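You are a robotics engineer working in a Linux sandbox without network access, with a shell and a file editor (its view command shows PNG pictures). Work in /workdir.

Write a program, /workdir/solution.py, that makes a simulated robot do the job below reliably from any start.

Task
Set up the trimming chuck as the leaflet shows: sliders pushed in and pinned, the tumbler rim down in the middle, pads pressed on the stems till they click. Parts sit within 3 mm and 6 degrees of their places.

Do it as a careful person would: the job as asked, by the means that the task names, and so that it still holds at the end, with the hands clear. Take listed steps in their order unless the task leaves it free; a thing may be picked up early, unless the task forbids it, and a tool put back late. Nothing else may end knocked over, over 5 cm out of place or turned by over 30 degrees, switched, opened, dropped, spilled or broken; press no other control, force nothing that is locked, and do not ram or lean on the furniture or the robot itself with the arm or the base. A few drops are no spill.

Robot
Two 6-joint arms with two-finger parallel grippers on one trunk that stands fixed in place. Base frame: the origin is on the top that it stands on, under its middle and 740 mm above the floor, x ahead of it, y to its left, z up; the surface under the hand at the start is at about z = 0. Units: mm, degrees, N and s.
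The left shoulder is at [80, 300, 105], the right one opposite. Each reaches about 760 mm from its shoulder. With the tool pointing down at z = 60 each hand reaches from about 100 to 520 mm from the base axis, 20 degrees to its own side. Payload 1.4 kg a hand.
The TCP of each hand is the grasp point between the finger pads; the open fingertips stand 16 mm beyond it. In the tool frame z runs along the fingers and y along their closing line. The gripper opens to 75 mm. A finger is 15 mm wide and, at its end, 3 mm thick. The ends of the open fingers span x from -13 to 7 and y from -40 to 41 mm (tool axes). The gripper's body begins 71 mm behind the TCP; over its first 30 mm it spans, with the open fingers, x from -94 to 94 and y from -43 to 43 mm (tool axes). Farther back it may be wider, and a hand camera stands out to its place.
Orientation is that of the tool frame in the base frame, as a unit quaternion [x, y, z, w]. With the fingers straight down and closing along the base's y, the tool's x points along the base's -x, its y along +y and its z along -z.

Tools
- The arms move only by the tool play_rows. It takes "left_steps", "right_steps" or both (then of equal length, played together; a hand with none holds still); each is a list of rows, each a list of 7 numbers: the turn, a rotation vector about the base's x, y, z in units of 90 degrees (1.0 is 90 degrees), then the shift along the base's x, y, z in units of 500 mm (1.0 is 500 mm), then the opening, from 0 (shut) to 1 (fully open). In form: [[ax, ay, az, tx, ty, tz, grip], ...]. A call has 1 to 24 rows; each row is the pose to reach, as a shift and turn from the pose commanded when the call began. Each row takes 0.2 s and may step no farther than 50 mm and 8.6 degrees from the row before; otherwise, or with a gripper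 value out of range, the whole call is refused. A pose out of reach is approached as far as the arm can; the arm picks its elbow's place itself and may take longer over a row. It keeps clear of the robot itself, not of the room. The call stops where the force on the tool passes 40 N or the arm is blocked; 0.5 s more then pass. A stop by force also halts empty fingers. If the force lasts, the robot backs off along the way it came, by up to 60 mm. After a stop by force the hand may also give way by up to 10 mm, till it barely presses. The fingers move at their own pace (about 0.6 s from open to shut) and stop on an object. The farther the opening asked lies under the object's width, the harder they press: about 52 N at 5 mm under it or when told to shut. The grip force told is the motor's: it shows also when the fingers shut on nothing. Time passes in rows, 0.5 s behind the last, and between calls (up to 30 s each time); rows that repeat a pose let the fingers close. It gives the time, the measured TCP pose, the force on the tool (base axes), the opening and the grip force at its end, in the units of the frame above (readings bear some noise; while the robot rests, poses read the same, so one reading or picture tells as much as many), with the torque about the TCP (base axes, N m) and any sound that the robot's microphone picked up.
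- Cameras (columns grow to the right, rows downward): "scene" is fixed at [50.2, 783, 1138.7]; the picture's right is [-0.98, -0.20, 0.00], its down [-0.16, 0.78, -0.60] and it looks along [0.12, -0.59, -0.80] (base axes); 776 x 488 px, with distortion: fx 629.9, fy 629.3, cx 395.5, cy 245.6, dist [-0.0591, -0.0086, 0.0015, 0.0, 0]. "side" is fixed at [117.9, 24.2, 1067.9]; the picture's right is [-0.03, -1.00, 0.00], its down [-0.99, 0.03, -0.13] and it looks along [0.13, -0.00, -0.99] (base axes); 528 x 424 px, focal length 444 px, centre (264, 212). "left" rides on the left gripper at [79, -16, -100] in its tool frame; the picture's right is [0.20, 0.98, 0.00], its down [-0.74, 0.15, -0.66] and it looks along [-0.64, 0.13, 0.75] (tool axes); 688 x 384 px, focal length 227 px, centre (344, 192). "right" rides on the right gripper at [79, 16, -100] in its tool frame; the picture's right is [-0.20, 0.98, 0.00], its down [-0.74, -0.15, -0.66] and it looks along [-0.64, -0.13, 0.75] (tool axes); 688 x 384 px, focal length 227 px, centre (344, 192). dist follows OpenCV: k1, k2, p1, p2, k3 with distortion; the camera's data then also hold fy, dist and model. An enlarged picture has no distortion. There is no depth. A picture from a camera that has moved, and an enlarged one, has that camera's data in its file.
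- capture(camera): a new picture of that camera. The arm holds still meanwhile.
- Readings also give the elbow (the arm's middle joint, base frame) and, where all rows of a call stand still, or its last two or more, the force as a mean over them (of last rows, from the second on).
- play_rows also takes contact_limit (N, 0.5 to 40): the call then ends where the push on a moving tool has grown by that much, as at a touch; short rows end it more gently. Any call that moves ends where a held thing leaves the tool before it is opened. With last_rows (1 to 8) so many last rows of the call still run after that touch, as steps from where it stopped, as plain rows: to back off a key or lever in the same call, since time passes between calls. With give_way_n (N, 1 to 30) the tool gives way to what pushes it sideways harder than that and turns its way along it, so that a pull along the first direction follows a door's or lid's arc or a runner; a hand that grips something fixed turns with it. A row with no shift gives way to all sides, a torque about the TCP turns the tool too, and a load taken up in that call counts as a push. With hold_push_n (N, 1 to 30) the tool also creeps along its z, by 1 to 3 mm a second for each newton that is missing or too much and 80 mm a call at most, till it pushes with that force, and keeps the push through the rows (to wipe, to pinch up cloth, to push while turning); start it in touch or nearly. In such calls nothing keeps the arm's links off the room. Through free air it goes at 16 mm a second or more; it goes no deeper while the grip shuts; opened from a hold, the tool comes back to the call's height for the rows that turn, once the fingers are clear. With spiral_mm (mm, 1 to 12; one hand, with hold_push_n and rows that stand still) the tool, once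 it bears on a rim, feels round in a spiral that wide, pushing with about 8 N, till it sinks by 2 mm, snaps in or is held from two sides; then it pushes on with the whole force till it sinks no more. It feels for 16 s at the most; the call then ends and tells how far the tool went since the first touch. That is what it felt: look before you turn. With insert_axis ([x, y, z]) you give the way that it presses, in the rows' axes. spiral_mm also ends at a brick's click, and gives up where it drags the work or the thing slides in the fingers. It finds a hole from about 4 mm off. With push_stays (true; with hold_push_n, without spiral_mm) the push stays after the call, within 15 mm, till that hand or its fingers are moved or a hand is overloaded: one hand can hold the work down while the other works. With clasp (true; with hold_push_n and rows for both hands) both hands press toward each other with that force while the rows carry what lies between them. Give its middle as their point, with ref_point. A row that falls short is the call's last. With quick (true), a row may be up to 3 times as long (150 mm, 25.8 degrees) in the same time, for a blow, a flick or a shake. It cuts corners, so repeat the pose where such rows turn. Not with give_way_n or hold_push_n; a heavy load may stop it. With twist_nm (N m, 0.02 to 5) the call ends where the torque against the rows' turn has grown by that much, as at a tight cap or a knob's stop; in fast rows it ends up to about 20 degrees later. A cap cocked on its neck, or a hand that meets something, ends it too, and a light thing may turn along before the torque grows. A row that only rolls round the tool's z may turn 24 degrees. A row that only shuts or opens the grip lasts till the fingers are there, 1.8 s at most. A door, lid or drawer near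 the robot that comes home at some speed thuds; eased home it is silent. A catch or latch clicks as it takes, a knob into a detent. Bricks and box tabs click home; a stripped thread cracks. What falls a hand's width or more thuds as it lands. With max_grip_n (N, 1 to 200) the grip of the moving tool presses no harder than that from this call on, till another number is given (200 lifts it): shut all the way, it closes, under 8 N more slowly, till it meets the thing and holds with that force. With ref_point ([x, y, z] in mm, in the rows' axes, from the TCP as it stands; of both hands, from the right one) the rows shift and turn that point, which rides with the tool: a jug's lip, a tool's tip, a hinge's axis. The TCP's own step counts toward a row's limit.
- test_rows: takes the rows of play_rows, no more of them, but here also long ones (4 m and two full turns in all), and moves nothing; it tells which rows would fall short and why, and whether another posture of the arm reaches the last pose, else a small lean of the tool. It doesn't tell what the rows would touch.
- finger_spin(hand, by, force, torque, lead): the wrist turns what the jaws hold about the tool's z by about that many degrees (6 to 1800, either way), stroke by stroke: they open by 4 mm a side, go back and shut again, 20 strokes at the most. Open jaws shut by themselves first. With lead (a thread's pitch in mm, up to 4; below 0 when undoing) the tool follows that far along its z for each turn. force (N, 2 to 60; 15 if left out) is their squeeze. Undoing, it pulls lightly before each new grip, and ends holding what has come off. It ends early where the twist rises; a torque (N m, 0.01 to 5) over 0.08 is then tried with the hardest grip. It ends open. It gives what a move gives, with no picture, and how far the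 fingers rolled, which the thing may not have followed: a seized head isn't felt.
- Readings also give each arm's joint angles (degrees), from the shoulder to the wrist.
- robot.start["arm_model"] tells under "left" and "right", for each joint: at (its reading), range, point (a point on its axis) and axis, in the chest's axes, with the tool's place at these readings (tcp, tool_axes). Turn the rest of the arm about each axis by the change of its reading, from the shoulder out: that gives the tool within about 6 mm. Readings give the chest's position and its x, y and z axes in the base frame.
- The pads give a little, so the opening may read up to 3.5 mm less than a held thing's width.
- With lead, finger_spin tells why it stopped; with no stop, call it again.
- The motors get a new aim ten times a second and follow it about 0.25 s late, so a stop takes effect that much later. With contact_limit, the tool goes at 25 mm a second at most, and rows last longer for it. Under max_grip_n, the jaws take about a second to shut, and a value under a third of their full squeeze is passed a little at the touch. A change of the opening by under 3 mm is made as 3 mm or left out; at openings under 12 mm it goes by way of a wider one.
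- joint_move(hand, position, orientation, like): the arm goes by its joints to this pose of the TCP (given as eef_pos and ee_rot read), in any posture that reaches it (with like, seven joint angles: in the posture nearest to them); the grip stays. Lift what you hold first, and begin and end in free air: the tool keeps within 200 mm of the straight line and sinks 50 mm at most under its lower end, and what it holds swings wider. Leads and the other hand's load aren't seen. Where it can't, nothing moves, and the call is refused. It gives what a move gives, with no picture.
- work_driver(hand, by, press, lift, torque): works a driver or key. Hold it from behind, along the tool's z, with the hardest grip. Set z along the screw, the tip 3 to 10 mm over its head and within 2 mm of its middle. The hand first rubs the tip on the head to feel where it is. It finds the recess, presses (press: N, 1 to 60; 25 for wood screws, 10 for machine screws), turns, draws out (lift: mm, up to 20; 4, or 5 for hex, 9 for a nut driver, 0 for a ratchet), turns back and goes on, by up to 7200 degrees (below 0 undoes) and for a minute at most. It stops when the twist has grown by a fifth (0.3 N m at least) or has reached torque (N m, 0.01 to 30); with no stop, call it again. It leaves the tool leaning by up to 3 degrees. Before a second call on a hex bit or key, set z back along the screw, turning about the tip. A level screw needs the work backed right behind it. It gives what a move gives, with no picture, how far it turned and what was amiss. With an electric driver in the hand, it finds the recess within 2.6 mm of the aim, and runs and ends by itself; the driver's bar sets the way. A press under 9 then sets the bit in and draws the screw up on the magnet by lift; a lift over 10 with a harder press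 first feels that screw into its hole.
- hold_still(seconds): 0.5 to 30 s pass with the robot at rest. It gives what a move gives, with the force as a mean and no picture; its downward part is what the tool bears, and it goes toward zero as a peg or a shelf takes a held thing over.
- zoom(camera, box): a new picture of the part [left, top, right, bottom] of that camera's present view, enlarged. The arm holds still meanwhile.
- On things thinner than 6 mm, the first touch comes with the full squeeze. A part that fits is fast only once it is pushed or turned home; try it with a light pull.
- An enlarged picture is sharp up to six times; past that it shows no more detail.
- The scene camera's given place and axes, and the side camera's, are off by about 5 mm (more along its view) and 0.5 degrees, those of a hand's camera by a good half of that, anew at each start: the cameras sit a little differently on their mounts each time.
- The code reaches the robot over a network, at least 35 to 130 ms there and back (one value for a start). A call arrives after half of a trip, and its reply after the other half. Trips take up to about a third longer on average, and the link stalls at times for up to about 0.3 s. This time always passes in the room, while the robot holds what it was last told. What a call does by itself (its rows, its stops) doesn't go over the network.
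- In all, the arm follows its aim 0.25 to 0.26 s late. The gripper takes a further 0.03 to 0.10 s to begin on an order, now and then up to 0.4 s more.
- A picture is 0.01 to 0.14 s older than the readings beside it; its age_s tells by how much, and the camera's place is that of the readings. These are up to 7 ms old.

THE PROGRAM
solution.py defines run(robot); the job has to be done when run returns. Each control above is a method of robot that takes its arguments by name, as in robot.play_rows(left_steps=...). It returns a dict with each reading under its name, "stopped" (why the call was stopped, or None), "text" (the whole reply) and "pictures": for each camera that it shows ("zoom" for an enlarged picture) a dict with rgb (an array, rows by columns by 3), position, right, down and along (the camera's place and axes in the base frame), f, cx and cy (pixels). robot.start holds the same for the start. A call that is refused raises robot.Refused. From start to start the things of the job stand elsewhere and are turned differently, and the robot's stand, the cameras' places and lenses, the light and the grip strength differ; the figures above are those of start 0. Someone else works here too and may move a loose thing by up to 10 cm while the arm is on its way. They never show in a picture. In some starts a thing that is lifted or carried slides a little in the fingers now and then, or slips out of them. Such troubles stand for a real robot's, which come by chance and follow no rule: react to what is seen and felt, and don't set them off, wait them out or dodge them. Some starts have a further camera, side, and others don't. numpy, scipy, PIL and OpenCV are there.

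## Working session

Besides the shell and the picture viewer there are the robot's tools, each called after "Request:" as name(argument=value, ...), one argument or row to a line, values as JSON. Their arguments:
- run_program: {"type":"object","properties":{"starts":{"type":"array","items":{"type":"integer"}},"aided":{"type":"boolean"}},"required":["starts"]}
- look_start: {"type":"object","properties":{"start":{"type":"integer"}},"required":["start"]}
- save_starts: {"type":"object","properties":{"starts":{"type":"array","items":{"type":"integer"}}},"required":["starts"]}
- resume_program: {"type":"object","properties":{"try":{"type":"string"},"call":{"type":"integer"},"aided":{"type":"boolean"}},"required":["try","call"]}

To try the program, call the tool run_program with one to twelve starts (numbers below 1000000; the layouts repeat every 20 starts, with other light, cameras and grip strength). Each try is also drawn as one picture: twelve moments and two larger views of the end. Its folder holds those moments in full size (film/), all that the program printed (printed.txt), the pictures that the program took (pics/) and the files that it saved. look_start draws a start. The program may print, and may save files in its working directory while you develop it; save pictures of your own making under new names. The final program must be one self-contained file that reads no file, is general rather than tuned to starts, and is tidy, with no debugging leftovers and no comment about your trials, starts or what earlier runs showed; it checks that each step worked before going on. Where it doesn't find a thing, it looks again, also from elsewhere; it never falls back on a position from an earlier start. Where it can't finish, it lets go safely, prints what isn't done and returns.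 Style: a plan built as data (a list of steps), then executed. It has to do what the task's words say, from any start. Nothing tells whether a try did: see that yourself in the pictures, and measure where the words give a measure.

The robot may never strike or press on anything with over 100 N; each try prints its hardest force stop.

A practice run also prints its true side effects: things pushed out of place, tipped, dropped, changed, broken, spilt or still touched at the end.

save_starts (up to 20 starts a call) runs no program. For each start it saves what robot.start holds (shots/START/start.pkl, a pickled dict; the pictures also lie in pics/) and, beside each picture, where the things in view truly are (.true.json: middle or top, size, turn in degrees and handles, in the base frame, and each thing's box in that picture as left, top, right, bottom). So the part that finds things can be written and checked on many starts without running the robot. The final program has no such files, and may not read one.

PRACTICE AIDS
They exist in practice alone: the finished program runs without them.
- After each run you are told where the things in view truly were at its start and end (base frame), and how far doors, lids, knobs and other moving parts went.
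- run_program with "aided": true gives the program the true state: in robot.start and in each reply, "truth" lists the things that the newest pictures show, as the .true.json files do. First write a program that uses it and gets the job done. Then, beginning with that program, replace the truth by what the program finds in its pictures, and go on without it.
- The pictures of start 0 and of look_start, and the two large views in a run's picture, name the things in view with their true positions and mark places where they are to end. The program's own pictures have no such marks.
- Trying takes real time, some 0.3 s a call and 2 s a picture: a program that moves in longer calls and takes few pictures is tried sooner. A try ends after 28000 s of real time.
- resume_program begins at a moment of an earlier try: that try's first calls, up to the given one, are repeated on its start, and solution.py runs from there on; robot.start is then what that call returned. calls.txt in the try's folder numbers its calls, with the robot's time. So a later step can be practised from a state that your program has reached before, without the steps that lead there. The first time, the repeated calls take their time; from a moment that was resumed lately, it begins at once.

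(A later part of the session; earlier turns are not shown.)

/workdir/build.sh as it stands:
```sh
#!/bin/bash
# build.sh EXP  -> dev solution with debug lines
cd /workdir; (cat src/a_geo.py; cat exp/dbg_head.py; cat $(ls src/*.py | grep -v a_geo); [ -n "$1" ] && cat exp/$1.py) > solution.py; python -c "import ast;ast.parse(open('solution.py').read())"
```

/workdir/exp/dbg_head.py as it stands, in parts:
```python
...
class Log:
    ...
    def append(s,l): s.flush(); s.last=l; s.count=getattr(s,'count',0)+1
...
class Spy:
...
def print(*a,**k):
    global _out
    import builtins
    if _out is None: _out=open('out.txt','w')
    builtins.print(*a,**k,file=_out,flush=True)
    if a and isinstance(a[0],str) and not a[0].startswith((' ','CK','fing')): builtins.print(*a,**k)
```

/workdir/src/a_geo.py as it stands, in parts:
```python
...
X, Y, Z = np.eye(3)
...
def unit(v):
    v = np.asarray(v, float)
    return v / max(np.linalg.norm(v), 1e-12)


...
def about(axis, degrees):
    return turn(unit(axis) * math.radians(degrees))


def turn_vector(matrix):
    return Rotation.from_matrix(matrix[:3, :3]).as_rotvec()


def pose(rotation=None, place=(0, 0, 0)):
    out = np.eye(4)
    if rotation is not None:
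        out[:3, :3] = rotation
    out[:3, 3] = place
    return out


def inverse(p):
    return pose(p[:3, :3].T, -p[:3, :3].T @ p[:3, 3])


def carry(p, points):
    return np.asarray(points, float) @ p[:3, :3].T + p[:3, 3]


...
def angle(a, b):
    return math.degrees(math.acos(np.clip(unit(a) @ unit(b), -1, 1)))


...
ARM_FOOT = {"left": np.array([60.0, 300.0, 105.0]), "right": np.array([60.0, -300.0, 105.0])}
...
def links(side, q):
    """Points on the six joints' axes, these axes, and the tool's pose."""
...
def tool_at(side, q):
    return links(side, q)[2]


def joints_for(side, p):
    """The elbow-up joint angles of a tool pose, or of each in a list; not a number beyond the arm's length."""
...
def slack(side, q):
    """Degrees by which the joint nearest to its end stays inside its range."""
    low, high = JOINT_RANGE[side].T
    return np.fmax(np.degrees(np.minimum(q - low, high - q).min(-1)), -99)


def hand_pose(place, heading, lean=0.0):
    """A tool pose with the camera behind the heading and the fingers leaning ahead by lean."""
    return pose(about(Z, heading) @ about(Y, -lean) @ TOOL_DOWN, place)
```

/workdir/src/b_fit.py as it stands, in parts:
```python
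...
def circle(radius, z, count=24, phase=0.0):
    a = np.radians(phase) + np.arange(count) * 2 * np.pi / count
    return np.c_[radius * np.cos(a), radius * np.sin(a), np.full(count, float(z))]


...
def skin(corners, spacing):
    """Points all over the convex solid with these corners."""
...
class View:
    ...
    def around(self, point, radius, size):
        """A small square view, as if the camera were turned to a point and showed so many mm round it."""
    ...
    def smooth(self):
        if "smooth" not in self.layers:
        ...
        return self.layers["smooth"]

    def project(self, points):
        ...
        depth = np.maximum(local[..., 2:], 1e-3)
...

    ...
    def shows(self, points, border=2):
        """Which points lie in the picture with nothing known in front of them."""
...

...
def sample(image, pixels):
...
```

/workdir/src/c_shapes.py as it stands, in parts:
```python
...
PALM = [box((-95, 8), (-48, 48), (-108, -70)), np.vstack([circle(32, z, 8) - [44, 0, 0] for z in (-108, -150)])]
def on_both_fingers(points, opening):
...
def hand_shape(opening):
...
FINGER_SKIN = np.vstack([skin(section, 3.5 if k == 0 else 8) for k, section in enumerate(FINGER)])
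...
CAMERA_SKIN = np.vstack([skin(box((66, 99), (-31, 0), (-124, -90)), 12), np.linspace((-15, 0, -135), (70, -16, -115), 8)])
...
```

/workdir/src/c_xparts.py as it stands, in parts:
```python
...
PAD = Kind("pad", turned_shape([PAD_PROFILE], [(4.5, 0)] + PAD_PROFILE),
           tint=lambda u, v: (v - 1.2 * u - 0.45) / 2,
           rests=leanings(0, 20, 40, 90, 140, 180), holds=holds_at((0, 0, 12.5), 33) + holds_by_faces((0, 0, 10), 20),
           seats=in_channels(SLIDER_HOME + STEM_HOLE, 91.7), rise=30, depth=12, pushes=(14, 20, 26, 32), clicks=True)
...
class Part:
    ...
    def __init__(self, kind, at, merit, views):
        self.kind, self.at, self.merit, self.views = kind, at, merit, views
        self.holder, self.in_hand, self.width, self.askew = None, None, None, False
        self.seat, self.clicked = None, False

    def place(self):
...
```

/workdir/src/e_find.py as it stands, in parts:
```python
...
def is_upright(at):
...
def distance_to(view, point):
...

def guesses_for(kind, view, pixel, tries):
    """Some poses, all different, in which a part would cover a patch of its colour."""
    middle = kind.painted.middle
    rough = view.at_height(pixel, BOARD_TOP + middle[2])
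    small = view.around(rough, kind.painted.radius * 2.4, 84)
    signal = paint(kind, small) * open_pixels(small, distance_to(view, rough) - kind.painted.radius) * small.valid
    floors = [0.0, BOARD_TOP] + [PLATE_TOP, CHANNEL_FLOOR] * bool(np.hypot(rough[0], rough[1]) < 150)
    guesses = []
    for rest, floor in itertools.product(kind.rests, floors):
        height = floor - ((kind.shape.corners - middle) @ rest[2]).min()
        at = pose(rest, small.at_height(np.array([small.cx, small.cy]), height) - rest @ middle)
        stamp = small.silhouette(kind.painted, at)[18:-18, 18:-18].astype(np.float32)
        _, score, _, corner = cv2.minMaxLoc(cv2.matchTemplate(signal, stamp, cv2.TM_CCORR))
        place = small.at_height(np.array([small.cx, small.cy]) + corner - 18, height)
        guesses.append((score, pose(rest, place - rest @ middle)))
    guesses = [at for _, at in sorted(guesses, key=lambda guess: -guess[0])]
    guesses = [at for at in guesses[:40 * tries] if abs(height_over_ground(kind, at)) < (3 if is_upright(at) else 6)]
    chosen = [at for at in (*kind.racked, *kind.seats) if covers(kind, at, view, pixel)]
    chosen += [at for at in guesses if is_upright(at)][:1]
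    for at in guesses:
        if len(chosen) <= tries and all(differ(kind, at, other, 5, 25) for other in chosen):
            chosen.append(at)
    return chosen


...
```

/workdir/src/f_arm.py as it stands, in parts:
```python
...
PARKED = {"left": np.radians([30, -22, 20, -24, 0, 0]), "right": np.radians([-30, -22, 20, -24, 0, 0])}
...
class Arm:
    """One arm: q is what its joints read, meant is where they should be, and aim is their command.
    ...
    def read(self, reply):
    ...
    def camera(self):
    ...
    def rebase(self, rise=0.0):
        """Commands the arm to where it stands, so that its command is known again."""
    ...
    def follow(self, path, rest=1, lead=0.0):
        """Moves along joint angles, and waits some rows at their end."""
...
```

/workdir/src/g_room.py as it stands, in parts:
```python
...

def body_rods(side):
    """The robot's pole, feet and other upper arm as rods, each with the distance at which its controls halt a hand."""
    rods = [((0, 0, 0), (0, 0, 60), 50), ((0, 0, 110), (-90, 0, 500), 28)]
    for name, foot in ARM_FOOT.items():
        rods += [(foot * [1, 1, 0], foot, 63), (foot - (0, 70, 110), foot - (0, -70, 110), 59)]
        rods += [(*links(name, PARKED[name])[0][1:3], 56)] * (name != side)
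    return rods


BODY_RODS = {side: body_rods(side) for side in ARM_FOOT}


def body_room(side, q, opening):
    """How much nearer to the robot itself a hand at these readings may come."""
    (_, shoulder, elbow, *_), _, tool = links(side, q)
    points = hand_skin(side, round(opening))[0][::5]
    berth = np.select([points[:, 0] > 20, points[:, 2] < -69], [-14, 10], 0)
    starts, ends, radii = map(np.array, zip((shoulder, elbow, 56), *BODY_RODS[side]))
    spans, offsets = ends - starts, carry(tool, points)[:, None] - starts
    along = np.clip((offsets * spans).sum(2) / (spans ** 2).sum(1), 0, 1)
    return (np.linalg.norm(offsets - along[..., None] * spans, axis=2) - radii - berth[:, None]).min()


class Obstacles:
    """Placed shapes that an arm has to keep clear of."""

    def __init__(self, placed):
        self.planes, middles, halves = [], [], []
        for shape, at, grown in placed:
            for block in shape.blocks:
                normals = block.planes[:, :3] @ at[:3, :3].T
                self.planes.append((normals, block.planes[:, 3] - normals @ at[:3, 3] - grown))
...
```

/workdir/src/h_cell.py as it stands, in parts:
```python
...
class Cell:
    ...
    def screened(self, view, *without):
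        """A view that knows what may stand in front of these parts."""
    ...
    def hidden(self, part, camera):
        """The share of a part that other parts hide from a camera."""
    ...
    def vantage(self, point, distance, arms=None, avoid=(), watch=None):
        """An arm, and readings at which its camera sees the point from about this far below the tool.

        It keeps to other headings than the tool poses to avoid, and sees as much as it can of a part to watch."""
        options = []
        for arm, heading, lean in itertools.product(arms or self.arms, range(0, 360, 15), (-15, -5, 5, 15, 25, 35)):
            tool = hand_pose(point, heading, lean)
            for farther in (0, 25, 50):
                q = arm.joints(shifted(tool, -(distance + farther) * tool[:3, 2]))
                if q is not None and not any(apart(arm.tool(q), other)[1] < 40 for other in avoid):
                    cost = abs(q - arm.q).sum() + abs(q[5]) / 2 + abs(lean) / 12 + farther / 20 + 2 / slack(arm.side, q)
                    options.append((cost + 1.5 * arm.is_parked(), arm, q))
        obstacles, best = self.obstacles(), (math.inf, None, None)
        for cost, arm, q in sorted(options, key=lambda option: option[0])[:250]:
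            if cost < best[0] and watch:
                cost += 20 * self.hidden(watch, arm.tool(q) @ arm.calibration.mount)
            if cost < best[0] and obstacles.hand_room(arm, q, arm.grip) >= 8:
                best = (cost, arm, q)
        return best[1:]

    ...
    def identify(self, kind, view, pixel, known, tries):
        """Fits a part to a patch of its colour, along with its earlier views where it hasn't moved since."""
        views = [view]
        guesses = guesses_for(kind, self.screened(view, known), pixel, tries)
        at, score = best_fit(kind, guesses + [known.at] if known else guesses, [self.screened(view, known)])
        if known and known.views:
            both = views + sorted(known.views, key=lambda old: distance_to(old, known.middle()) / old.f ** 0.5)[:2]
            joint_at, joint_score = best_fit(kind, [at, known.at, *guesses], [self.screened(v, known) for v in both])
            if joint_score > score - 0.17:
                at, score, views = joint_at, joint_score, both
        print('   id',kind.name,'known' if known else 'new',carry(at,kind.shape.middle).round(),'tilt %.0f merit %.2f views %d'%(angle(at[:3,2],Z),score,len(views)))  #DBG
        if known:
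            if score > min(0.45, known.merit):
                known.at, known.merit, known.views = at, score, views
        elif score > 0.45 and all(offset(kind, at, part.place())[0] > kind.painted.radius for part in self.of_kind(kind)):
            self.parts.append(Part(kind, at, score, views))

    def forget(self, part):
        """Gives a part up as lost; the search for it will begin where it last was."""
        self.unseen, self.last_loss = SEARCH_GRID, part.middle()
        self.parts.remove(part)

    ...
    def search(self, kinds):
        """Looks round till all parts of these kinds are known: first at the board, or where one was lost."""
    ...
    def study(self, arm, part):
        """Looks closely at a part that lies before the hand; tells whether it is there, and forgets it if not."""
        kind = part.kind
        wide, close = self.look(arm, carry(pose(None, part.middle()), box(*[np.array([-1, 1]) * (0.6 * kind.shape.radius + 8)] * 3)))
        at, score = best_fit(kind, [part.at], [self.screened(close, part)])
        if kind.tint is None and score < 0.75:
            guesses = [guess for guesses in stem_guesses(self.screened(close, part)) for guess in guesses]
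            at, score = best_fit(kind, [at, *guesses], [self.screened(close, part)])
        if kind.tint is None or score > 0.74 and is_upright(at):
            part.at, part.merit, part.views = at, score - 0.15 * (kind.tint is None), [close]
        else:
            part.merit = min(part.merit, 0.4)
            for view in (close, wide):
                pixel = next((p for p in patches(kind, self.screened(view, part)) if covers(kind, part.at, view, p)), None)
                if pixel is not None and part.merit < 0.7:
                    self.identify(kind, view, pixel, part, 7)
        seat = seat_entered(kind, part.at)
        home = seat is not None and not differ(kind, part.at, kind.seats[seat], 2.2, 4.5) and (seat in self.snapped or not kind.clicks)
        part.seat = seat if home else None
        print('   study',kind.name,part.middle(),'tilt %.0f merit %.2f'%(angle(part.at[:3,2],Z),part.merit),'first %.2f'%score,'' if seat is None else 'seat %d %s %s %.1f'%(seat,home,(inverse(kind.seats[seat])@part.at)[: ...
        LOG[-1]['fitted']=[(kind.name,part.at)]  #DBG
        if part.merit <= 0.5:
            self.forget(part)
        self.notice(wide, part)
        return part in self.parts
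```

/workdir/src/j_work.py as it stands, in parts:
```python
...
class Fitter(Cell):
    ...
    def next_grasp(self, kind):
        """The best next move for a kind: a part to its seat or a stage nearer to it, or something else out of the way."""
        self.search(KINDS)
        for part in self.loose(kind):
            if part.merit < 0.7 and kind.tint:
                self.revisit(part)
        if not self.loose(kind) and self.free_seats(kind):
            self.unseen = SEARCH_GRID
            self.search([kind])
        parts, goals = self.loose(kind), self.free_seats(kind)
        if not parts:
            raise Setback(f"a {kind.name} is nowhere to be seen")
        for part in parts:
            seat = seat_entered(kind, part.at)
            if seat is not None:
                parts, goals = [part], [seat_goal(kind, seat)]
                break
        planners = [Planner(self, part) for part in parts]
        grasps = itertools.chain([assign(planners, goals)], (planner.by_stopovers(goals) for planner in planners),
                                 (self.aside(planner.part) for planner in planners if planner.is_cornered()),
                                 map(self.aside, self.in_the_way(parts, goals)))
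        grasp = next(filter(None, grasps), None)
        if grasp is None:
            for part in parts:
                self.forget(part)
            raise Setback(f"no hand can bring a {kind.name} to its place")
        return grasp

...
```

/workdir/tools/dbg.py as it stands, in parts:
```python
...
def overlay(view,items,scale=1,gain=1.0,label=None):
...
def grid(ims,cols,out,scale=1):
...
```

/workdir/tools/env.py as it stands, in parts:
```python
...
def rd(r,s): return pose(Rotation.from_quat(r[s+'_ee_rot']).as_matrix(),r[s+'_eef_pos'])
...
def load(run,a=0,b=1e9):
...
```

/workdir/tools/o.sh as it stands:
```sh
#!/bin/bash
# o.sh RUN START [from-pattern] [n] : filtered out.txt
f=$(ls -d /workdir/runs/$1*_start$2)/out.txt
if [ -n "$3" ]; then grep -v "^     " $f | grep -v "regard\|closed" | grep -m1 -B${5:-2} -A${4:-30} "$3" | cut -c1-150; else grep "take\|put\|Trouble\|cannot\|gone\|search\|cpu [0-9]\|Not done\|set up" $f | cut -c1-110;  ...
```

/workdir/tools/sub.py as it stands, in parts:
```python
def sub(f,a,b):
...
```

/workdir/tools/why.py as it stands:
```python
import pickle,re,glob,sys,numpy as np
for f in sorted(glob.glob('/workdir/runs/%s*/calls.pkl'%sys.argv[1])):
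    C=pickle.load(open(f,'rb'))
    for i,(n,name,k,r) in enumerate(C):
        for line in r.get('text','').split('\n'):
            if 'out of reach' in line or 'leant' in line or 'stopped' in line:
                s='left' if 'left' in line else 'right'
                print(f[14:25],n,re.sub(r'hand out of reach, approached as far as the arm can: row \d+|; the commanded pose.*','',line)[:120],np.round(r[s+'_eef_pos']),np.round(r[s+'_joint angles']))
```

```bash
cd /workdir; cat > exp/e21.py <<'E'
def run(robot):
    robot=Spy(robot); rng=np.random.default_rng(int(abs(robot.start['left_eef_pos'][0])*1000)+int(time.time()*1000)%100000); out=[]
    arms=[Arm(robot,'left'),Arm(robot,'right')]
    for a in arms:
        a.rebase(4); a.follow([PARKED[a.side]],0)
    t0=time.time()
    for it in range(1300):
        a=arms[it%2]; s=1 if a.side=='left' else -1
        while 1:
            p=np.array([rng.uniform(70,260),rng.uniform(-340,340),rng.uniform(12,60) if rng.random()<.7 else rng.uniform(60,200)])
            tool=hand_pose(p,rng.uniform(0,360),rng.uniform(-70,70))@pose(about(X,rng.normal(0,12)))
            q=joints_for(a.side,tool)
            if slack(a.side,q)>4 and tool[2,2]<-.3 and carry(tool,hand_shape(50).corners)[:,2].min()>0 and -12<body_room(a.side,q,50)<rng.choice([25,60,130]): break
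        hub=np.r_[np.clip(q[0],-.9,.9),np.radians([0,-15,-20]),q[4],q[5]]
        path=[a.aim*(1-k)+hub*k for k in (.34,.67,1)]+[hub*(1-k)+q*k for k in (.2,.4,.55,.7,.8,.9,.95,1)]
        st=tool_at(a.side,a.aim); g=rng.choice([.4,.8])
        steps=[[*turn_vector(p@inverse(st))/(math.pi/2),*(p[:3,3]-st[:3,3])/500,g] for p in (tool_at(a.side,r) for r in path)]
        try: r=robot.test_rows(**{a.side+'_steps':np.array(steps).tolist()})['text']
        except robot.Refused as e: r='REF '+str(e)
        out.append((a.side,np.array(path),g,r,arms[1-it%2].q))
    pickle.dump(out,open('probe.pkl','wb')); print('done',time.time()-t0)
E
./build.sh e21; tools/o.sh 025 36 "didn't go home" 10 22
```

```text
 take pad [ -34.91 -279.03   21.87] right to 0 cost 5.5 lean 20
   study pad [ -35.05 -279.17   22.1 ] tilt 0 merit 0.95 first 0.95 
   study pad [ -35.13 -279.15   22.  ] tilt 0 merit 0.96 first 0.96 
 put pad 0 [41.   0.  91.7] tilt 0
   held at [-0.31  0.01  0.02]
   study pad [ 40.04  -0.32 101.82] tilt 0 merit 0.93 first 0.93 seat 0 True [-0.98 -0.34  0.12] 0.2
CK 394 look 85 t=613 cpu=66 MB 209
 take pad [ 128.65 -299.64   21.93] right to 1 cost 5.6 lean 20
   study pad [ 129.49 -300.15   21.77] tilt 0 merit 0.96 first 0.96 
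   id pad known [ 160. -223.   17.] tilt 91 merit 0.79 views 3
   study pad [ 129.43 -300.18   21.84] tilt 0 merit 0.96 first 0.96 
 put pad 1 [-20.5   35.51  91.7 ] tilt 0
   held at [ 0.24 -0.45  0.1 ]
   study pad [-20.79  35.35 101.86] tilt 0 merit 0.94 first 0.94 seat 1 True [0.   0.4  0.16] 0.4
CK 421 look 91 t=655 cpu=71 MB 209
 take pad [ 159.51 -223.17   16.75] right to 2 cost 12.0 lean 55
   id pad known [ 160. -223.   16.] tilt 90 merit 0.80 views 3
   study pad [ 160.29 -223.13   16.43] tilt 90 merit 0.80 first 0.87 
   id pad known [ 160. -223.   17.] tilt 90 merit 0.83 views 3
   study pad [ 159.96 -223.07   16.64] tilt 90 merit 0.83 first 0.83 
 put pad 2 [-20.5  -35.51  91.7 ] tilt 0
   held at [-0.58 -1.38 10.98]
Trouble with 'press pad 3 on till it clicks': the pad didn't go home
 put pad 2 [-20.5  -35.51  91.7 ] tilt 0
   held at [-1.34 -2.42 11.24]
Trouble with 'press pad 3 on till it clicks': the pad didn't go home
   cannot bring 0 0 inf
 put pad None [ -92.58 -217.42   17.08] tilt 20
   id pad known [ -92. -220.   21.] tilt 0 merit 0.95 views 1
   study pad [ -91.74 -219.63   21.21] tilt 0 merit 0.95 first 0.56 
CK 480 look 101 t=769 cpu=86 MB 209
 take pad [ -91.74 -219.63   21.21] left to 2 cost 4.9 lean 20
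   study pad [ -90.83 -220.02   21.56] tilt 0 merit 0.94 first 0.94 
```

Request:
run_program(
  starts=[0,1],
)

```text
start 0: the program ran to its end; ended at 106 s after 1304 calls; force stops 0; side effects: none; picture: runs/026_start0/film.png
truly, at the start (base frame, mm): jaw slider middle [448.0, 225.0, 26.0], turned 0.0 degrees; locking pin middle [445.0, 315.0, 30.0], turned -90.0 degrees; jaw stem middle [445.0, -125.0, 42.0], turned -90.0 degrees; jaw slider middle [373.0, 228.0, 26.0], turned 76.0 degrees; locking pin middle [390.0, 315.0, 30.0], turned -90.0 degrees; jaw stem middle [395.0, -125.0, 42.0], turned -90.0 degrees; jaw slider middle [301.0, 224.0, 26.0], turned 36.0 degrees; locking pin middle [335.0, 315.0, 30.0], turned -90.0 degrees; jaw stem middle [345.0, -125.0, 42.0], turned -90.0 degrees; upturned tumbler middle [170.0, -149.0, 43.0], turned 125.0 degrees; jaw pad middle [475.0, -270.0, 17.0], turned 10.0 degrees; jaw pad middle [442.0, -187.0, 22.0], turned 79.0 degrees; jaw pad middle [257.0, -178.0, 22.0], turned -103.0 degrees; chuck plate middle [355.0, 50.0, 28.0], turned -90.0 degrees; chuck board middle [355.0, 50.0, 14.0], turned -90.0 degrees; chuck leaflet middle [629.0, 72.0, 133.0], turned -85.0 degrees
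truly, at the end (base frame, mm): jaw slider middle [448.0, 225.0, 26.0], turned 0.0 degrees; locking pin middle [445.0, 315.0, 30.0], turned -90.0 degrees; jaw stem middle [445.0, -125.0, 42.0], turned -90.0 degrees; jaw slider middle [373.0, 228.0, 26.0], turned 76.0 degrees; locking pin middle [390.0, 315.0, 30.0], turned -90.0 degrees; jaw stem middle [395.0, -125.0, 42.0], turned -90.0 degrees; jaw slider middle [301.0, 224.0, 26.0], turned 36.0 degrees; locking pin middle [335.0, 315.0, 30.0], turned -90.0 degrees; jaw stem middle [345.0, -125.0, 42.0], turned -90.0 degrees; upturned tumbler middle [170.0, -149.0, 43.0], turned 125.0 degrees; jaw pad middle [475.0, -270.0, 17.0], turned 10.0 degrees; jaw pad middle [442.0, -187.0, 22.0], turned 79.0 degrees; jaw pad middle [257.0, -178.0, 22.0], turned -103.0 degrees; orange t-shirt middle [364.0, 632.0, 32.0], its own corners (two of the hem, then the upper outer ends) [[359.0, 711.0, 1.0], [369.0, 639.0, 1.0], [266.0, 582.0, 1.0], [441.0, 687.0, 1.0]], the middle of its top edge [342.0, 548.0, 5.0], 21% lying open; chuck plate middle [355.0, 50.0, 28.0], turned -90.0 degrees; chuck board middle [355.0, 50.0, 14.0], turned -90.0 degrees
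done 155.59192752838135

start 1: the program ran to its end; ended at 158 s after 1304 calls; force stops 0; side effects: none; picture: runs/026_start1/film.png
truly, at the start (base frame, mm): jaw slider middle [488.0, 234.0, 26.0], turned -165.0 degrees; locking pin middle [445.0, 315.0, 30.0], turned -90.0 degrees; jaw stem middle [445.0, -125.0, 42.0], turned -90.0 degrees; jaw slider middle [360.0, 225.0, 26.0], turned 0.0 degrees; locking pin middle [390.0, 315.0, 30.0], turned -90.0 degrees; jaw stem middle [395.0, -125.0, 42.0], turned -90.0 degrees; jaw slider middle [244.0, 226.0, 26.0], turned 11.0 degrees; locking pin middle [335.0, 315.0, 30.0], turned -90.0 degrees; jaw stem middle [345.0, -125.0, 42.0], turned -90.0 degrees; upturned tumbler middle [175.0, -100.0, 43.0], turned 138.0 degrees; jaw pad middle [478.0, -255.0, 22.0], turned -180.0 degrees; jaw pad middle [315.0, -259.0, 22.0], turned -73.0 degrees; jaw pad middle [314.0, -205.0, 22.0], turned 90.0 degrees; chuck plate middle [355.0, 50.0, 28.0], turned -90.0 degrees; chuck board middle [355.0, 50.0, 14.0], turned -90.0 degrees; chuck leaflet middle [637.0, 82.0, 133.0], turned -91.0 degrees
truly, at the end (base frame, mm): jaw slider middle [488.0, 234.0, 26.0], turned -165.0 degrees; locking pin middle [445.0, 315.0, 30.0], turned -90.0 degrees; jaw stem middle [445.0, -125.0, 42.0], turned -90.0 degrees; jaw slider middle [360.0, 225.0, 26.0], turned 0.0 degrees; locking pin middle [390.0, 315.0, 30.0], turned -90.0 degrees; jaw stem middle [395.0, -125.0, 42.0], turned -90.0 degrees; jaw slider middle [244.0, 226.0, 26.0], turned 11.0 degrees; locking pin middle [335.0, 315.0, 30.0], turned -90.0 degrees; jaw stem middle [345.0, -125.0, 42.0], turned -90.0 degrees; upturned tumbler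 middle [175.0, -100.0, 43.0], turned 138.0 degrees; jaw pad middle [478.0, -255.0, 22.0], turned -180.0 degrees; jaw pad middle [315.0, -259.0, 22.0], turned -73.0 degrees; jaw pad middle [314.0, -205.0, 22.0], turned 90.0 degrees; orange t-shirt middle [364.0, 632.0, 32.0], its own corners (two of the hem, then the upper outer ends) [[359.0, 711.0, 1.0], [369.0, 639.0, 1.0], [266.0, 582.0, 1.0], [441.0, 687.0, 1.0]], the middle of its top edge [342.0, 548.0, 5.0], 21% lying open; chuck plate middle [355.0, 50.0, 28.0], turned -90.0 degrees; chuck board middle [355.0, 50.0, 14.0], turned -90.0 degrees
done 168.54158306121826
```

```bash
cd /workdir; cat > /tmp/t4.py <<'E'
exec(open('tools/env.py').read())
ims=[]
for run,a,b in (('025_start36',360,500),('025_start43',330,470)):
  for l in load(run,a,b):
    for n,at in l.get('fitted',[]):
      if n=='pad' and not any(p[4] for p in l['parts']):
        v=l['views'][-1].around(carry(at,[0,0,10]),24,200); im=overlay(v,[],label='%d T%.0f'%(l['n'],angle(at[:3,2],Z)),gain=1.2); ims.append(cv2.resize(im,(200,200)))
print(len(ims)); grid(ims[:28],7,'v/a.png',1)
E
python3 /tmp/t4.py
```

```text
14
```

View /workdir/v/a.png

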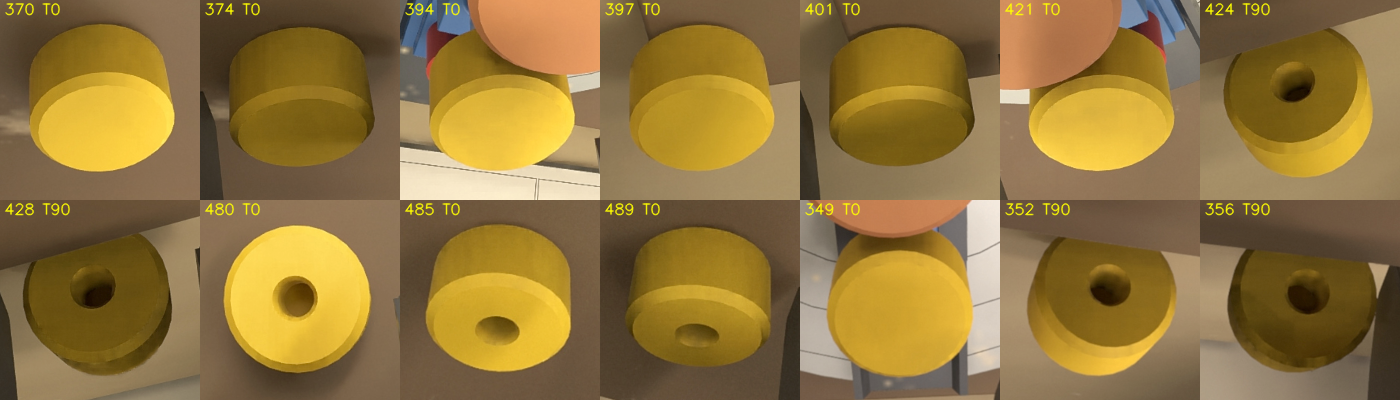

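```bash
cd /workdir
cat > /tmp/t5.py <<'E'
exec(open('tools/env.py').read())
def hole_measure(at,view):
    sight=unit(view.camera[:3,3]-carry(at,PAD.shape.middle))@at[:3,2]
    rings=carry(at,np.array([circle(r,20*(sight>0),24) for r in (3.2,7.0,10.8)]))
    seen=view.shows(rings.reshape(-1,3)).reshape(3,-1).all(0)
    sh=np.log(sample(view.smooth(),view.project(rings)).sum(-1)+12)
    d=abs(np.diff(sh,axis=0))[:,seen]
    return sight,view.f/distance_to(view,at[:3,3]),seen.mean(),(d.mean(1) if seen.any() else np.zeros(2))
for run in ('025_start36','025_start43','024_start45','024_start29'):
  o=[]
  for l in load(run,280):
    for n,at in l.get('fitted',[]):
      if n=='pad':
        s,sc,se,d=hole_measure(at,l['views'][-1]); o.append('%d%s c%.1f v%.1f %.2f/%.2f'%(l['n'],'H' if any(p[4] for p in l['parts']) else '',s,se,*d))
  print(run,' | '.join(o[:30]))
E
python3 /tmp/t5.py; grep -n "def circle" -A6 src/b_fit.py; grep -n "def shows" -A14 src/b_fit.py
```

```text
025_start36 370 c0.7 v1.0 0.01/0.02 | 374 c0.6 v1.0 0.05/0.03 | 379H c0.6 v1.0 0.05/0.07 | 382H c0.6 v1.0 0.04/0.07 | 390H c0.6 v1.0 0.04/0.06 | 394 c0.7 v1.0 0.03/0.02 | 397 c0.7 v1.0 0.02/0.02 | 401 c0.6 v1.0 0.04/0.04 | 406H c0.6 v1.0 0.06/0.05 | 409H c0.6 v1.0 0.05/0.05 | 417H c0.6 v1.0 0.06/0.06 | 421 c0.7 v1.0 0.02/0.02 | 424 c0.9 v1.0 0.70/0.04 | 428 c0.9 v1.0 0.65/0.05 | 434H c0.9 v1.0 1.17/0.01 | 437H c0.9 v1.0 1.18/0.01 | 447H c0.9 v1.0 1.18/0.01 | 453H c0.9 v1.0 1.16/0.01 | 456H c0.9 v1.0 1.13/0.01 | 466H c0.9 v1.0 1.16/0.01 | 472H c0.9 v1.0 0.93/0.01 | 480 c1.0 v1.0 1.01/0.02 | 485 c0.7 v1.0 0.56/0.03 | 489 c0.6 v1.0 0.36/0.04 | 496H c0.6 v1.0 0.30/0.10 | 499H c0.6 v1.0 0.31/0.11 | 507H c0.6 v1.0 0.31/0.11 | 515H c0.6 v1.0 0.31/0.11 | 523H c0.6 v1.0 0.31/0.10 | 532H c0.6 v1.0 0.29/0.11
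025_start43 325 c0.9 v1.0 0.01/0.02 | 329 c0.8 v1.0 0.04/0.04 | 334H c0.8 v1.0 0.07/0.12 | 337H c0.8 v1.0 0.06/0.11 | 345H c0.8 v1.0 0.07/0.12 | 349 c0.9 v1.0 0.02/0.02 | 352 c0.9 v1.0 0.75/0.05 | 356 c1.0 v1.0 0.66/0.08 | 364H c1.0 v1.0 1.12/0.02 | 367H c1.0 v1.0 1.10/0.02 | 378H c1.0 v1.0 1.08/0.02 | 385H c1.0 v1.0 0.78/0.03 | 388H c1.0 v1.0 0.81/0.04 | 399H c1.0 v1.0 0.81/0.04 | 406H c1.0 v1.0 1.14/0.02 | 409H c1.0 v1.0 1.14/0.02 | 419H c1.0 v1.0 1.08/0.02 | 426H c1.0 v1.0 0.79/0.03 | 429H c1.0 v1.0 0.80/0.04 | 437H c1.0 v1.0 0.82/0.04 | 445H c1.0 v1.0 0.83/0.04 | 453H c1.0 v1.0 0.79/0.03 | 461H c1.0 v1.0 0.82/0.04 | 471H c1.0 v1.0 0.78/0.03 | 474H c1.0 v1.0 0.80/0.03 | 483H c1.0 v1.0 0.83/0.04 | 492H c1.0 v1.0 0.82/0.04 | 503H c1.0 v1.0 0.82/0.04 | 510H c1.0 v1.0 0.98/0.05 | 518 c1.0 v1.0 1.12/0.01
024_start45 353 c0.8 v1.0 0.02/0.02 | 357 c0.7 v1.0 0.04/0.04 | 364H c0.7 v1.0 0.03/0.04 | 367H c0.7 v1.0 0.03/0.03 | 375H c0.7 v1.0 0.03/0.04 | 379 c0.8 v1.0 0.02/0.02 | 382 c0.7 v1.0 0.01/0.02 | 386 c0.6 v1.0 0.04/0.04 | 394H c0.6 v1.0 0.05/0.06 | 397H c0.6 v1.0 0.06/0.06 | 405H c0.6 v1.0 0.06/0.07 | 409 c0.7 v1.0 0.02/0.02 | 412 c0.3 v1.0 0.04/0.03 | 416 c0.2 v1.0 0.05/0.11 | 422H c0.2 v1.0 0.04/0.05 | 425H c0.2 v1.0 0.05/0.05 | 433H c0.2 v1.0 0.04/0.05 | 438 c0.7 v1.0 0.01/0.01
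024_start29 363 c0.8 v1.0 0.03/0.04 | 367 c0.7 v1.0 0.05/0.05 | 372H c0.7 v1.0 0.03/0.03 | 375H c0.7 v1.0 0.03/0.03 | 383H c0.7 v1.0 0.03/0.02 | 387 c0.8 v1.0 0.03/0.02 | 392 c0.7 v1.0 0.06/0.03 | 396 c0.6 v1.0 0.07/0.07 | 403H c0.6 v1.0 0.06/0.12 | 406H c0.6 v1.0 0.08/0.13 | 415H c0.6 v1.0 0.08/0.12 | 419 c0.7 v1.0 0.03/0.03 | 423 c0.7 v1.0 0.01/0.01 | 427 c0.6 v1.0 0.03/0.04 | 432H c0.6 v1.0 0.05/0.12 | 435H c0.6 v1.0 0.06/0.11 | 445H c0.6 v1.0 0.04/0.09 | 449 c0.7 v1.0 0.05/0.04
39:def circle(radius, z, count=24, phase=0.0):
40-    a = np.radians(phase) + np.arange(count) * 2 * np.pi / count
41-    return np.c_[radius * np.cos(a), radius * np.sin(a), np.full(count, float(z))]
42-
43-
44-def loop(corners):
45-    return list(zip(corners, np.roll(corners, -1, 0)))
179:    def shows(self, points, border=2):
180-        """Which points lie in the picture with nothing known in front of them."""
181-        seen = self.inside(self.project(points), border)
182-        for shape, at, grown in self.screens:
183-            back = inverse(at)
184-            seen[seen] = ~shape.hides(carry(back, points[seen]), carry(back, self.camera[:3, 3]), grown)
185-        return seen
186-
187-    def silhouette(self, shape, at):
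188-        mask = np.zeros((self.height, self.width), np.uint8)
189-        pixels = (np.clip(self.project(carry(at, shape.corners)), -4000, 4000) * 4).astype(np.int32)
190-        for corners in np.split(pixels, shape.ends[:-1]):
191-            cv2.fillConvexPoly(mask, cv2.convexHull(corners), 1, shift=2)
192-        return mask
193-
```

```bash
cd /workdir; python3 - <<'E'
exec(open('/workdir/tools/sub.py').read())
sub('src/e_find.py','''def guesses_for(''','''def hole_side(at, view):
    """How surely an enlarged view shows that a pad's hole is in its foot (up to 1), or in its top (down to -1)."""
    sight = unit(view.camera[:3, 3] - carry(at, PAD.shape.middle)) @ at[:3, 2]
    rings = carry(at, [circle(radius, 20 * (sight > 0)) for radius in (3.2, 7, 10.8)])
    seen = view.shows(rings.reshape(-1, 3)).reshape(3, -1).all(0)
    if not seen.any() or view.f < 2 * distance_to(view, at[:3, 3]):
        return 0.0
    shades = np.log(sample(view.smooth(), view.project(rings[:, seen])).sum(-1) + 12)
    at_rim, on_face = abs(np.diff(shades, axis=0)).mean(1)
    holed = np.clip((at_rim - on_face - 0.09) / 0.06, -1, 1)
    return -np.sign(sight) * holed * seen.mean() * np.clip((abs(sight) - 0.15) / 0.25, 0, 1)


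def guesses_for(''')
sub('src/c_xparts.py','''        self.seat, self.clicked = None, False
''','''        self.seat, self.clicked, self.facing = None, False, 0.0
''')
sub('src/h_cell.py','''    def forget(self, part):''','''    def refitted(self, part, at, score, views):
        """Takes a new fit of a part. A pad looks alike both ways up but for its hole, so all that was seen of that counts."""
        if part.kind is PAD:
            facing = part.facing * (at[:3, 2] @ part.at[:3, 2]) / 2 + hole_side(at, self.screened(views[0], part))
            part.facing, at = abs(facing), at if facing >= 0 else at @ pose(about(X, 180), 20 * Z)
        part.at, part.merit, part.views = at, score, views

    def forget(self, part):''')
sub('src/h_cell.py','''                known.at, known.merit, known.views = at, score, views
''','''                self.refitted(known, at, score, views)
''')
sub('src/h_cell.py','''        if kind.tint is None or score > 0.74 and is_upright(at):
            part.at, part.merit, part.views = at, score - 0.15 * (kind.tint is None), [close]
        else:
''','''        if kind.tint is None or score > 0.74 and is_upright(at):
            self.refitted(part, at, score - 0.15 * (kind.tint is None), [close])
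        else:
''')
sub('src/h_cell.py','''                    self.identify(kind, view, pixel, part, 7)
''','''                    self.identify(kind, view, pixel, part, 7)
            if part.merit < min(0.7, score - 0.1):
                self.refitted(part, at, score, [close])
''')
sub('src/h_cell.py','''                cost += 20 * self.hidden(watch, arm.tool(q) @ arm.calibration.mount)
''','''                camera = arm.tool(q) @ arm.calibration.mount
                face_on = abs(unit(camera[:3, 3] - point) @ watch.at[:3, 2])
                cost += 20 * self.hidden(watch, camera) + 20 * max(0, 0.5 - face_on) * (watch.kind is PAD)
''')
sub('src/j_work.py','''            if part.merit < 0.7 and kind.tint:
''','''            if part.merit < 0.7 and kind.tint or kind is PAD and part.facing < 0.3 and part.at[2, 2] < 0.5:
''')
E
cat > /tmp/p5.py <<'E'
exec(open('tools/env.py').read())
import re
S=[]
for f in glob.glob('runs/026*/probe.pkl'):
  for s,path,g,t,qo in pickle.load(open(f,'rb')):
    if 'joint' in t.split('posture')[0] or t.startswith('REF'): continue
    m=re.search(r'short: row ([\d, ]+)\(',t); rows=[int(x) for x in re.findall(r'\d+',m.group(1))] if m else []
    if rows and rows[0]<5: continue
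    for k in range(4,11):
        if k+1 in rows: S.append((s,path[k],g,2 if 'other arm' in t else 1)); break
        if k>5: S.append((s,path[k],g,0))
S+=pickle.load(open('/tmp/S.pkl','rb'))
import collections; print(collections.Counter(x[3] for x in S))
def segd(p,a,b):
    t=np.clip((p-a)@(b-a)/((b-a)@(b-a)),0,1); return np.linalg.norm(p-a-np.outer(t,b-a),axis=1).min()
F=[];Yl=[];B=[]
for s,q,g,y in S:
    P,A,T=links(s,q); sg=1 if s=='left' else -1; o='left' if s=='right' else 'right'; Po,Ao,To=links(o,PARKED[o])
    parts=[carry(T,x) for x in (np.vstack(on_both_fingers(FINGER_SKIN[::5],g*75)),skin(PALM[0],20),skin(PALM[1],20),CAMERA_SKIN[::3]*[1,sg,1])]+[P[4:5],P[3:4],np.linspace(P[2],P[3],6)]
    f=[]; fo,ft=ARM_FOOT[o],ARM_FOOT[s]
    rods=[(ft*[1,1,0],ft),(ft-(0,70,110),ft-(0,-70,110)),(P[1],P[2]),(np.zeros(3),60*Z),(110*Z,np.array([-90,0,500.])),(fo*[1,1,0],fo),(fo-(0,70,110),fo-(0,-70,110)),(Po[1],Po[2]),(Po[2],Po[3]),(Po[3],Po[4]),(Po[4],To[:3,3])]
    F.append([[segd(p,*r) for r in rods] for p in parts]); Yl.append(y); B.append(body_room(s,q,g*75))
F=np.array(F);Yl=np.array(Yl);B=np.array(B); pickle.dump((F,Yl,S),open('/tmp/F.pkl','wb'))
print('present model missed',[((B>0)&(Yl==k)).sum() for k in (1,2)],'false',((B<0)&(Yl==0)).sum())
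E
python3 /tmp/p5.py; cat > /tmp/p6.py <<'E'
import pickle,numpy as np
F,Yl,S=pickle.load(open('/tmp/F.pkl','rb')); Y=Yl>0
F[:,6,2]=999
hp='fing palm motor cam wrist knuckle fore'.split(); bp='house plate upper polefoot pole ohouse oplate oupper ofore owrist ohand'.split()
t=np.zeros(F.shape[1:]); w=2
def bad(t): return (F<t).any((1,2))
for it in range(40):
    best=(0,)
    for i in range(7):
      for j in range(11):
        u=t.copy(); u[i,j]=0; b=bad(u) if t[i,j] else (cur if (i,j)!=(0,0) and 0 else bad(u))
        base=w*((~b)&Y).sum()+(b&~Y).sum()
        x=F[~b,i,j]; y=Y[~b]; o=np.argsort(x); gain=np.cumsum(np.where(y[o],w,-1)); k=gain.argmax()
        now=w*((~bad(t))&Y).sum()+(bad(t)&~Y).sum() if (i,j)==(0,0) else now
        g=now-(base-max(gain[k],0))
        if g>best[0]: best=(g,i,j,x[o][k]+.01 if gain[k]>0 else 0)
    if best[0]<4: break
    t[best[1],best[2]]=best[3]; print(hp[best[1]],bp[best[2]],'%.0f'%best[3],'gain',best[0],end=' | ')
b=bad(t); print('\nmissed',((~b)&Y).sum(),'of',Y.sum(),'false',(b&~Y).sum(),'of',(~Y).sum())
E
python3 /tmp/p6.py
```

```text
Counter({0: 15378, 1: 630, 2: 19})
present model missed [np.int64(178), np.int64(13)] false 263
fing house 85 gain 305 | cam upper 43 gain 158 | cam pole 14 gain 75 | fing polefoot 56 gain 64 | fing oplate 75 gain 45 | fing plate 74 gain 42 | cam polefoot 41 gain 41 | fing house 73 gain 38 | cam plate 55 gain 21 | knuckle pole 70 gain 19 | fing upper 61 gain 10 | knuckle ohand 227 gain 6 | fore pole 21 gain 6 | knuckle ofore 142 gain 5 | 
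missed 116 of 649 false 231 of 15378
```

```bash
cd /workdir; cat > /tmp/p7.py <<'E'
exec(open('tools/env.py').read())
F,Yl,S=pickle.load(open('/tmp/F.pkl','rb'))
# learn hand as spheres + body as rods by gradient-free soft-min logistic fit
from scipy.optimize import minimize
N=len(S); T=np.array([links(s,q)[2] for s,q,g,y in S]); P=np.array([links(s,q)[0] for s,q,g,y in S]); G=np.array([g*75 for s,q,g,y in S]); sg=np.array([1 if s[0]=='left' else -1 for s in S])
keep=(F[:,:4].min((1,2))<100)|(Yl>0)|(F[:,4:6,3:].min((1,2))<110); T,P,G,sg,Y=T[keep],P[keep],G[keep],sg[keep],Yl[keep]>0; print(keep.sum())
M=np.c_[np.ones(len(sg)),sg,np.ones(len(sg))]
Po=links('right',PARKED['right'])[0]
H0=np.array([(0,0,5,8,1),(-15,8,-25,18,1),(-40,10,-55,25,1),(-70,25,-85,25,0),(-20,25,-85,25,0),(-44,0,-130,32,0),(82,0,-107,15,2),(-44,0,-166,33,3),(0,0,0,35,4)],float)
R0=np.array([63,59,56,50,28,63,59,56,50.,70,105,0,0,-90,0])
def pts(h):
    out=[];rad=[]
    for x,y,z,r,m in h:
        if m==4: out.append(P[:,3]); rad.append(r); continue
        for s in ((1,-1) if m<2 else (1,)):
            loc=np.c_[np.full(len(G),x),(s*(y+G/2*(m==1)) if m<2 else (y-16*(m==2))*sg),np.full(len(G),z)]
            out.append(np.einsum('nij,nj->ni',T[:,:3,:3],loc)+T[:,:3,3]); rad.append(r)
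    return np.stack(out,1)*M[:,None],np.array(rad)
def room(v):
    h=H0.copy(); h[:,:4]=v[:36].reshape(9,4); r=v[36:]; p,rad=pts(h); f=np.array([60,300,0.]); fo=f*[1,-1,1]
    rods=[(f,f+r[10]*Z),(f-(0,r[9],5),f+(0,r[9],-5)),(P[:,1]*M,P[:,2]*M),(r[11]*X,r[11]*X+60*Z),(np.array([r[12],0,110]),np.array([r[13],0,500])),(fo,fo+r[10]*Z),(fo-(0,r[9],5),fo+(0,r[9],-5)),(Po[1],Po[2]),(Po[2],Po[3])]
    D=[]
    for k,(a,b) in enumerate(rods):
        a=np.broadcast_to(a,(len(G),3))[:,None]; s=np.broadcast_to(b,(len(G),3))[:,None]-a; o=p-a
        t=np.clip((o*s).sum(2)/(s*s).sum(2),0,1); d=np.linalg.norm(o-t[...,None]*s,axis=2)-rad-r[k]
        if k<3: d[:,-1]=999
        D.append(d)
    return np.stack(D,1)
v0=np.r_[H0[:,:4].ravel(),R0]; v0[36:45]-=8
def loss(v):
    c=room(v).min((1,2)); return (np.where(Y,3,1)*np.logaddexp(0,np.where(Y,c,-c)/4)).sum()+((v-v0)**2).sum()/200
res=minimize(loss,v0,method='L-BFGS-B',options=dict(maxiter=45,eps=.2)); v=res.x; D=room(v); c=D.min((1,2))
print(v[:36].reshape(9,4).round(),v[36:].round()); print('missed',((c>0)&Y).sum(),'of',Y.sum(),'false',((c<0)&~Y).sum(),'missed>5',((c>5)&Y).sum(),'>15',((c>15)&Y).sum()); pickle.dump((v,c,Y,T,P,sg),open('/tmp/v.pkl','wb'))
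k=np.flatnonzero((c>10)&Y)
for i in k[:14]: print((T[i,:3,3]*M[i]).round(),(T[i,:3,2]*M[i]).round(1),'wrist',(P[i,4]*M[i]).round(),'c %.0f'%c[i],np.unravel_index(D[i].argmin(),D[i].shape))
E
time python3 /tmp/p7.py 2>&1 | sed 's/np.int64//g'
```

```text
6959
Traceback (most recent call last):
  File "/tmp/p7.py", line 8, in <module>
    Po=links('right',PARKED['right'])[0]
       ~~~~~^^^^^^^^^^^^^^^^^^^^^^^^^
  File "/workdir/src/a_geo.py", line 92, in links
    r2 = r1 @ turn(Y * q[1])
              ~~~~^^^^^^^^^^
  File "/workdir/src/a_geo.py", line 24, in turn
    return cv2.Rodrigues(np.asarray(vector, float))[0]
           ~~~~~~~~~~~~~^^^^^^^^^^^^^^^^^^^^^^^^^^^
cv2.error: OpenCV(4.12.0) /io/opencv/modules/calib3d/src/calibration_base.cpp:131: error: (-2:Unspecified error) in function 'void cv::Rodrigues(cv::InputArray, cv::OutputArray, cv::OutputArray)'
> Input matrix must be 1x3 or 3x1 for a rotation vector, or 3x3 for a rotation matrix:
>     '((srcSz == Size(3, 1) || srcSz == Size(1, 3)) && srccn == 1) || (srcSz == Size(1, 1) && srccn == 3) || (srcSz == Size(3, 3) && srccn == 1)'
> where
>     'srcSz' is [1 x 6959]

real	0m3.033s
user	0m2.902s
sys	0m0.230s
```

```bash
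cd /workdir; sed -i 's/^Po=links(.right.,PARKED\[.right.\])\[0\]//; s/^F,Yl,S=pickle.load(open(.\/tmp\/F.pkl.,.rb.))/&; Po=links("right",PARKED["right"])[0]/' /tmp/p7.py; time timeout 560 python3 /tmp/p7.py 2>&1 | sed 's/np.int64//g'
```

```text
6959
[[  -6.   13.   13.    3.]
 [   1.    4.  -18.   17.]
 [ -42.    6.  -47.   25.]
 [ -65.   24.  -63.   39.]
 [ -15.   29.  -57.   35.]
 [ -44.   -0. -130.   31.]
 [  80.   -1. -111.   14.]
 [ -38.   -1. -166.   31.]
 [  -0.   -0.   -0.   58.]] [  53.   66.   51.   48.   26.   43.   71.   53.   42.   72.  103.    3.   -9. -120.   -0.]
missed 76 of 649 false 225 missed>5 22 >15 8
[ 71. 132.  81.] [ 0.3 -0.1 -1. ] wrist [-14. 133. 231.] c 20 ((1), (0))
[ 98. -52. 108.] [-0.2  0.  -1. ] wrist [ 98. -74. 278.] c 32 ((4), (6))
[  87. -113.   84.] [ 0.2 -0.1 -1. ] wrist [  33. -136.  246.] c 26 ((7), (14))
[123. -38.  83.] [-0.6 -0.2 -0.8] wrist [192. -16. 239.] c 39 ((3), (1))
[ 137. -109.  151.] [ 0.6 -0.  -0.8] wrist [   7. -118.  263.] c 31 ((7), (14))
[82. 61. 67.] [-0.3 -0.4 -0.8] wrist [103. 118. 228.] c 30 ((4), (6))
[126. 194.  76.] [ 0.4  0.5 -0.8] wrist [ 44.  87. 182.] c 12 ((1), (0))
[ 143. -186.  151.] [ 0.6 -0.3 -0.7] wrist [  74. -145.  303.] c 26 ((7), (9))
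[ 218. -268.   45.] [ 0.5 -0.3 -0.8] wrist [ 158. -232.  202.] c 11 ((6), (12))
[99. 81. 59.] [-0.3 -0.2 -0.9] wrist [109. 104. 229.] c 32 ((3), (7))
[110.  14.  50.] [-0.3 -0.2 -0.9] wrist [125.  36. 220.] c 11 ((3), (7))
real	2m51.338s
user	2m41.351s
sys	0m14.523s
```

```bash
cd /workdir; python3 - <<'E'
s=open('src/g_room.py').read()
a=s.index('def body_rods'); b=s.index('class Obstacles')
s=s[:a]+'''def body_rods(side):
    """The robot's pole, feet and other arm as rods, each with the distance that its controls keep a hand away."""
    rods = [((3, 0, 0), (3, 0, 60), 48), ((-9, 0, 110), (-120, 0, 500), 26)]
    for name, foot in ARM_FOOT.items():
        shoulder, elbow, knuckle = links(name, PARKED[name])[0][1:4]
        rods += [(foot * [1, 1, 0], foot, 53), (foot - (0, 72, 110), foot - (0, -72, 110), 67)]
        rods += [(shoulder, elbow, 55), (elbow, knuckle, 50)] * (name != side)
    return rods


BODY_RODS = {side: body_rods(side) for side in ARM_FOOT}
FINGER_BALLS = np.array([(-6, 13, 13, 3), (1, 4, -18, 17), (-42, 6, -47, 25)])
PALM_BALLS = np.array([(-65, 24, -63, 39), (-15, 29, -57, 35), (-44, 0, -130, 31), (80, 8, -111, 14), (-38, 0, -166, 31)])


def body_room(side, q, opening):
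    """How much nearer to the robot itself its controls let an arm at these readings come."""
    (_, shoulder, elbow, knuckle, *_), _, tool = links(side, q)
    balls = np.vstack([FINGER_BALLS + [0, opening / 2, 0, 0], PALM_BALLS])
    balls = np.vstack([balls, balls * [1, -1, 1, 1]])
    starts, ends, radii = map(np.array, zip((shoulder, elbow, 51), *BODY_RODS[side]))
    spans, offsets = ends - starts, np.vstack([carry(tool, balls[:, :3]), knuckle])[:, None] - starts
    along = np.clip((offsets * spans).sum(2) / (spans ** 2).sum(1), 0, 1)
    return (np.linalg.norm(offsets - along[..., None] * spans, axis=2) - radii - np.r_[balls[:, 3], 58][:, None]).min()


'''+s[b:]
open('src/g_room.py','w').write(s)
E
cat > /tmp/p8.py <<'E'
exec(open('tools/env.py').read())
F,Yl,S=pickle.load(open('/tmp/F.pkl','rb')); c=np.array([body_room(s,q,g*75) for s,q,g,y in S]); Yb=Yl>0
print('missed',((c>0)&Yb).sum(),'>5',((c>5)&Yb).sum(),'false',((c<0)&~Yb).sum(),'<-5',((c<-5)&~Yb).sum())
for f in glob.glob('runs/02[25]*/calls.pkl'):
    for n,name,k,r in pickle.load(open(f,'rb')):
        m=[l for l in r.get('text','').split('\n') if 'would meet' in l]
        if m and not 350<n<375:
            s=m[0].split()[0]; q=joints_for(s,rd(r,s)); print(f[5:16],n,s,'%.0f'%body_room(s,q,r[s+'_opening']),r[s+'_opening'],np.degrees(q).round(),rd(r,s)[:3,2].round(2))
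E
python3 /tmp/p8.py
```

```text
missed 110 >5 42 false 367 <-5 199
025_start31 325 right 0 62.8 [101. -16.  53. -26. -21.  74.] [ 0.39 -0.11 -0.91]
025_start31 334 right 1 62.8 [100. -13.  52. -26. -21.  74.] [ 0.39 -0.15 -0.91]
025_start31 345 left 19 63.6 [-95.  37. -22. -21.  37.  90.] [ 0.59 -0.13 -0.8 ]
025_start31 348 left 20 72.4 [-95.  37. -22. -20.  37.  91.] [ 0.59 -0.13 -0.8 ]
025_start36 98 left 5 37.1 [-45.  -5.  43. -29.   1.  -4.] [-0.1   0.12 -0.99]
022_start31 428 right 6 60.8 [112.  -5.  48. -21. -25.  59.] [ 0.53 -0.16 -0.83]
022_start31 429 right 6 60.8 [112.  -5.  48. -21. -25.  59.] [ 0.53 -0.16 -0.83]
022_start31 446 right 2 60.4 [117. -12.  52. -21. -28.  55.] [ 0.55 -0.04 -0.84]
022_start31 463 right 2 60.0 [110. -24.  54. -22. -21.  65.] [ 0.38 -0.   -0.92]
022_start31 565 right -3 62.4 [113. -18.  55. -24. -31.  63.] [ 0.54  0.01 -0.84]
022_start45 536 left 24 32.2 [-43. -37.  72. -98.  -1.  -0.] [ 0.64 -0.61 -0.47]
022_start45 537 left 24 32.2 [-43. -37.  72. -98.  -1.  -0.] [ 0.64 -0.61 -0.47]
022_start45 538 left 24 32.2 [-43. -37.  72. -98.  -1.  -0.] [ 0.64 -0.61 -0.47]
022_start45 539 left 24 32.2 [-43. -37.  72. -98.  -1.  -0.] [ 0.64 -0.61 -0.47]
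```

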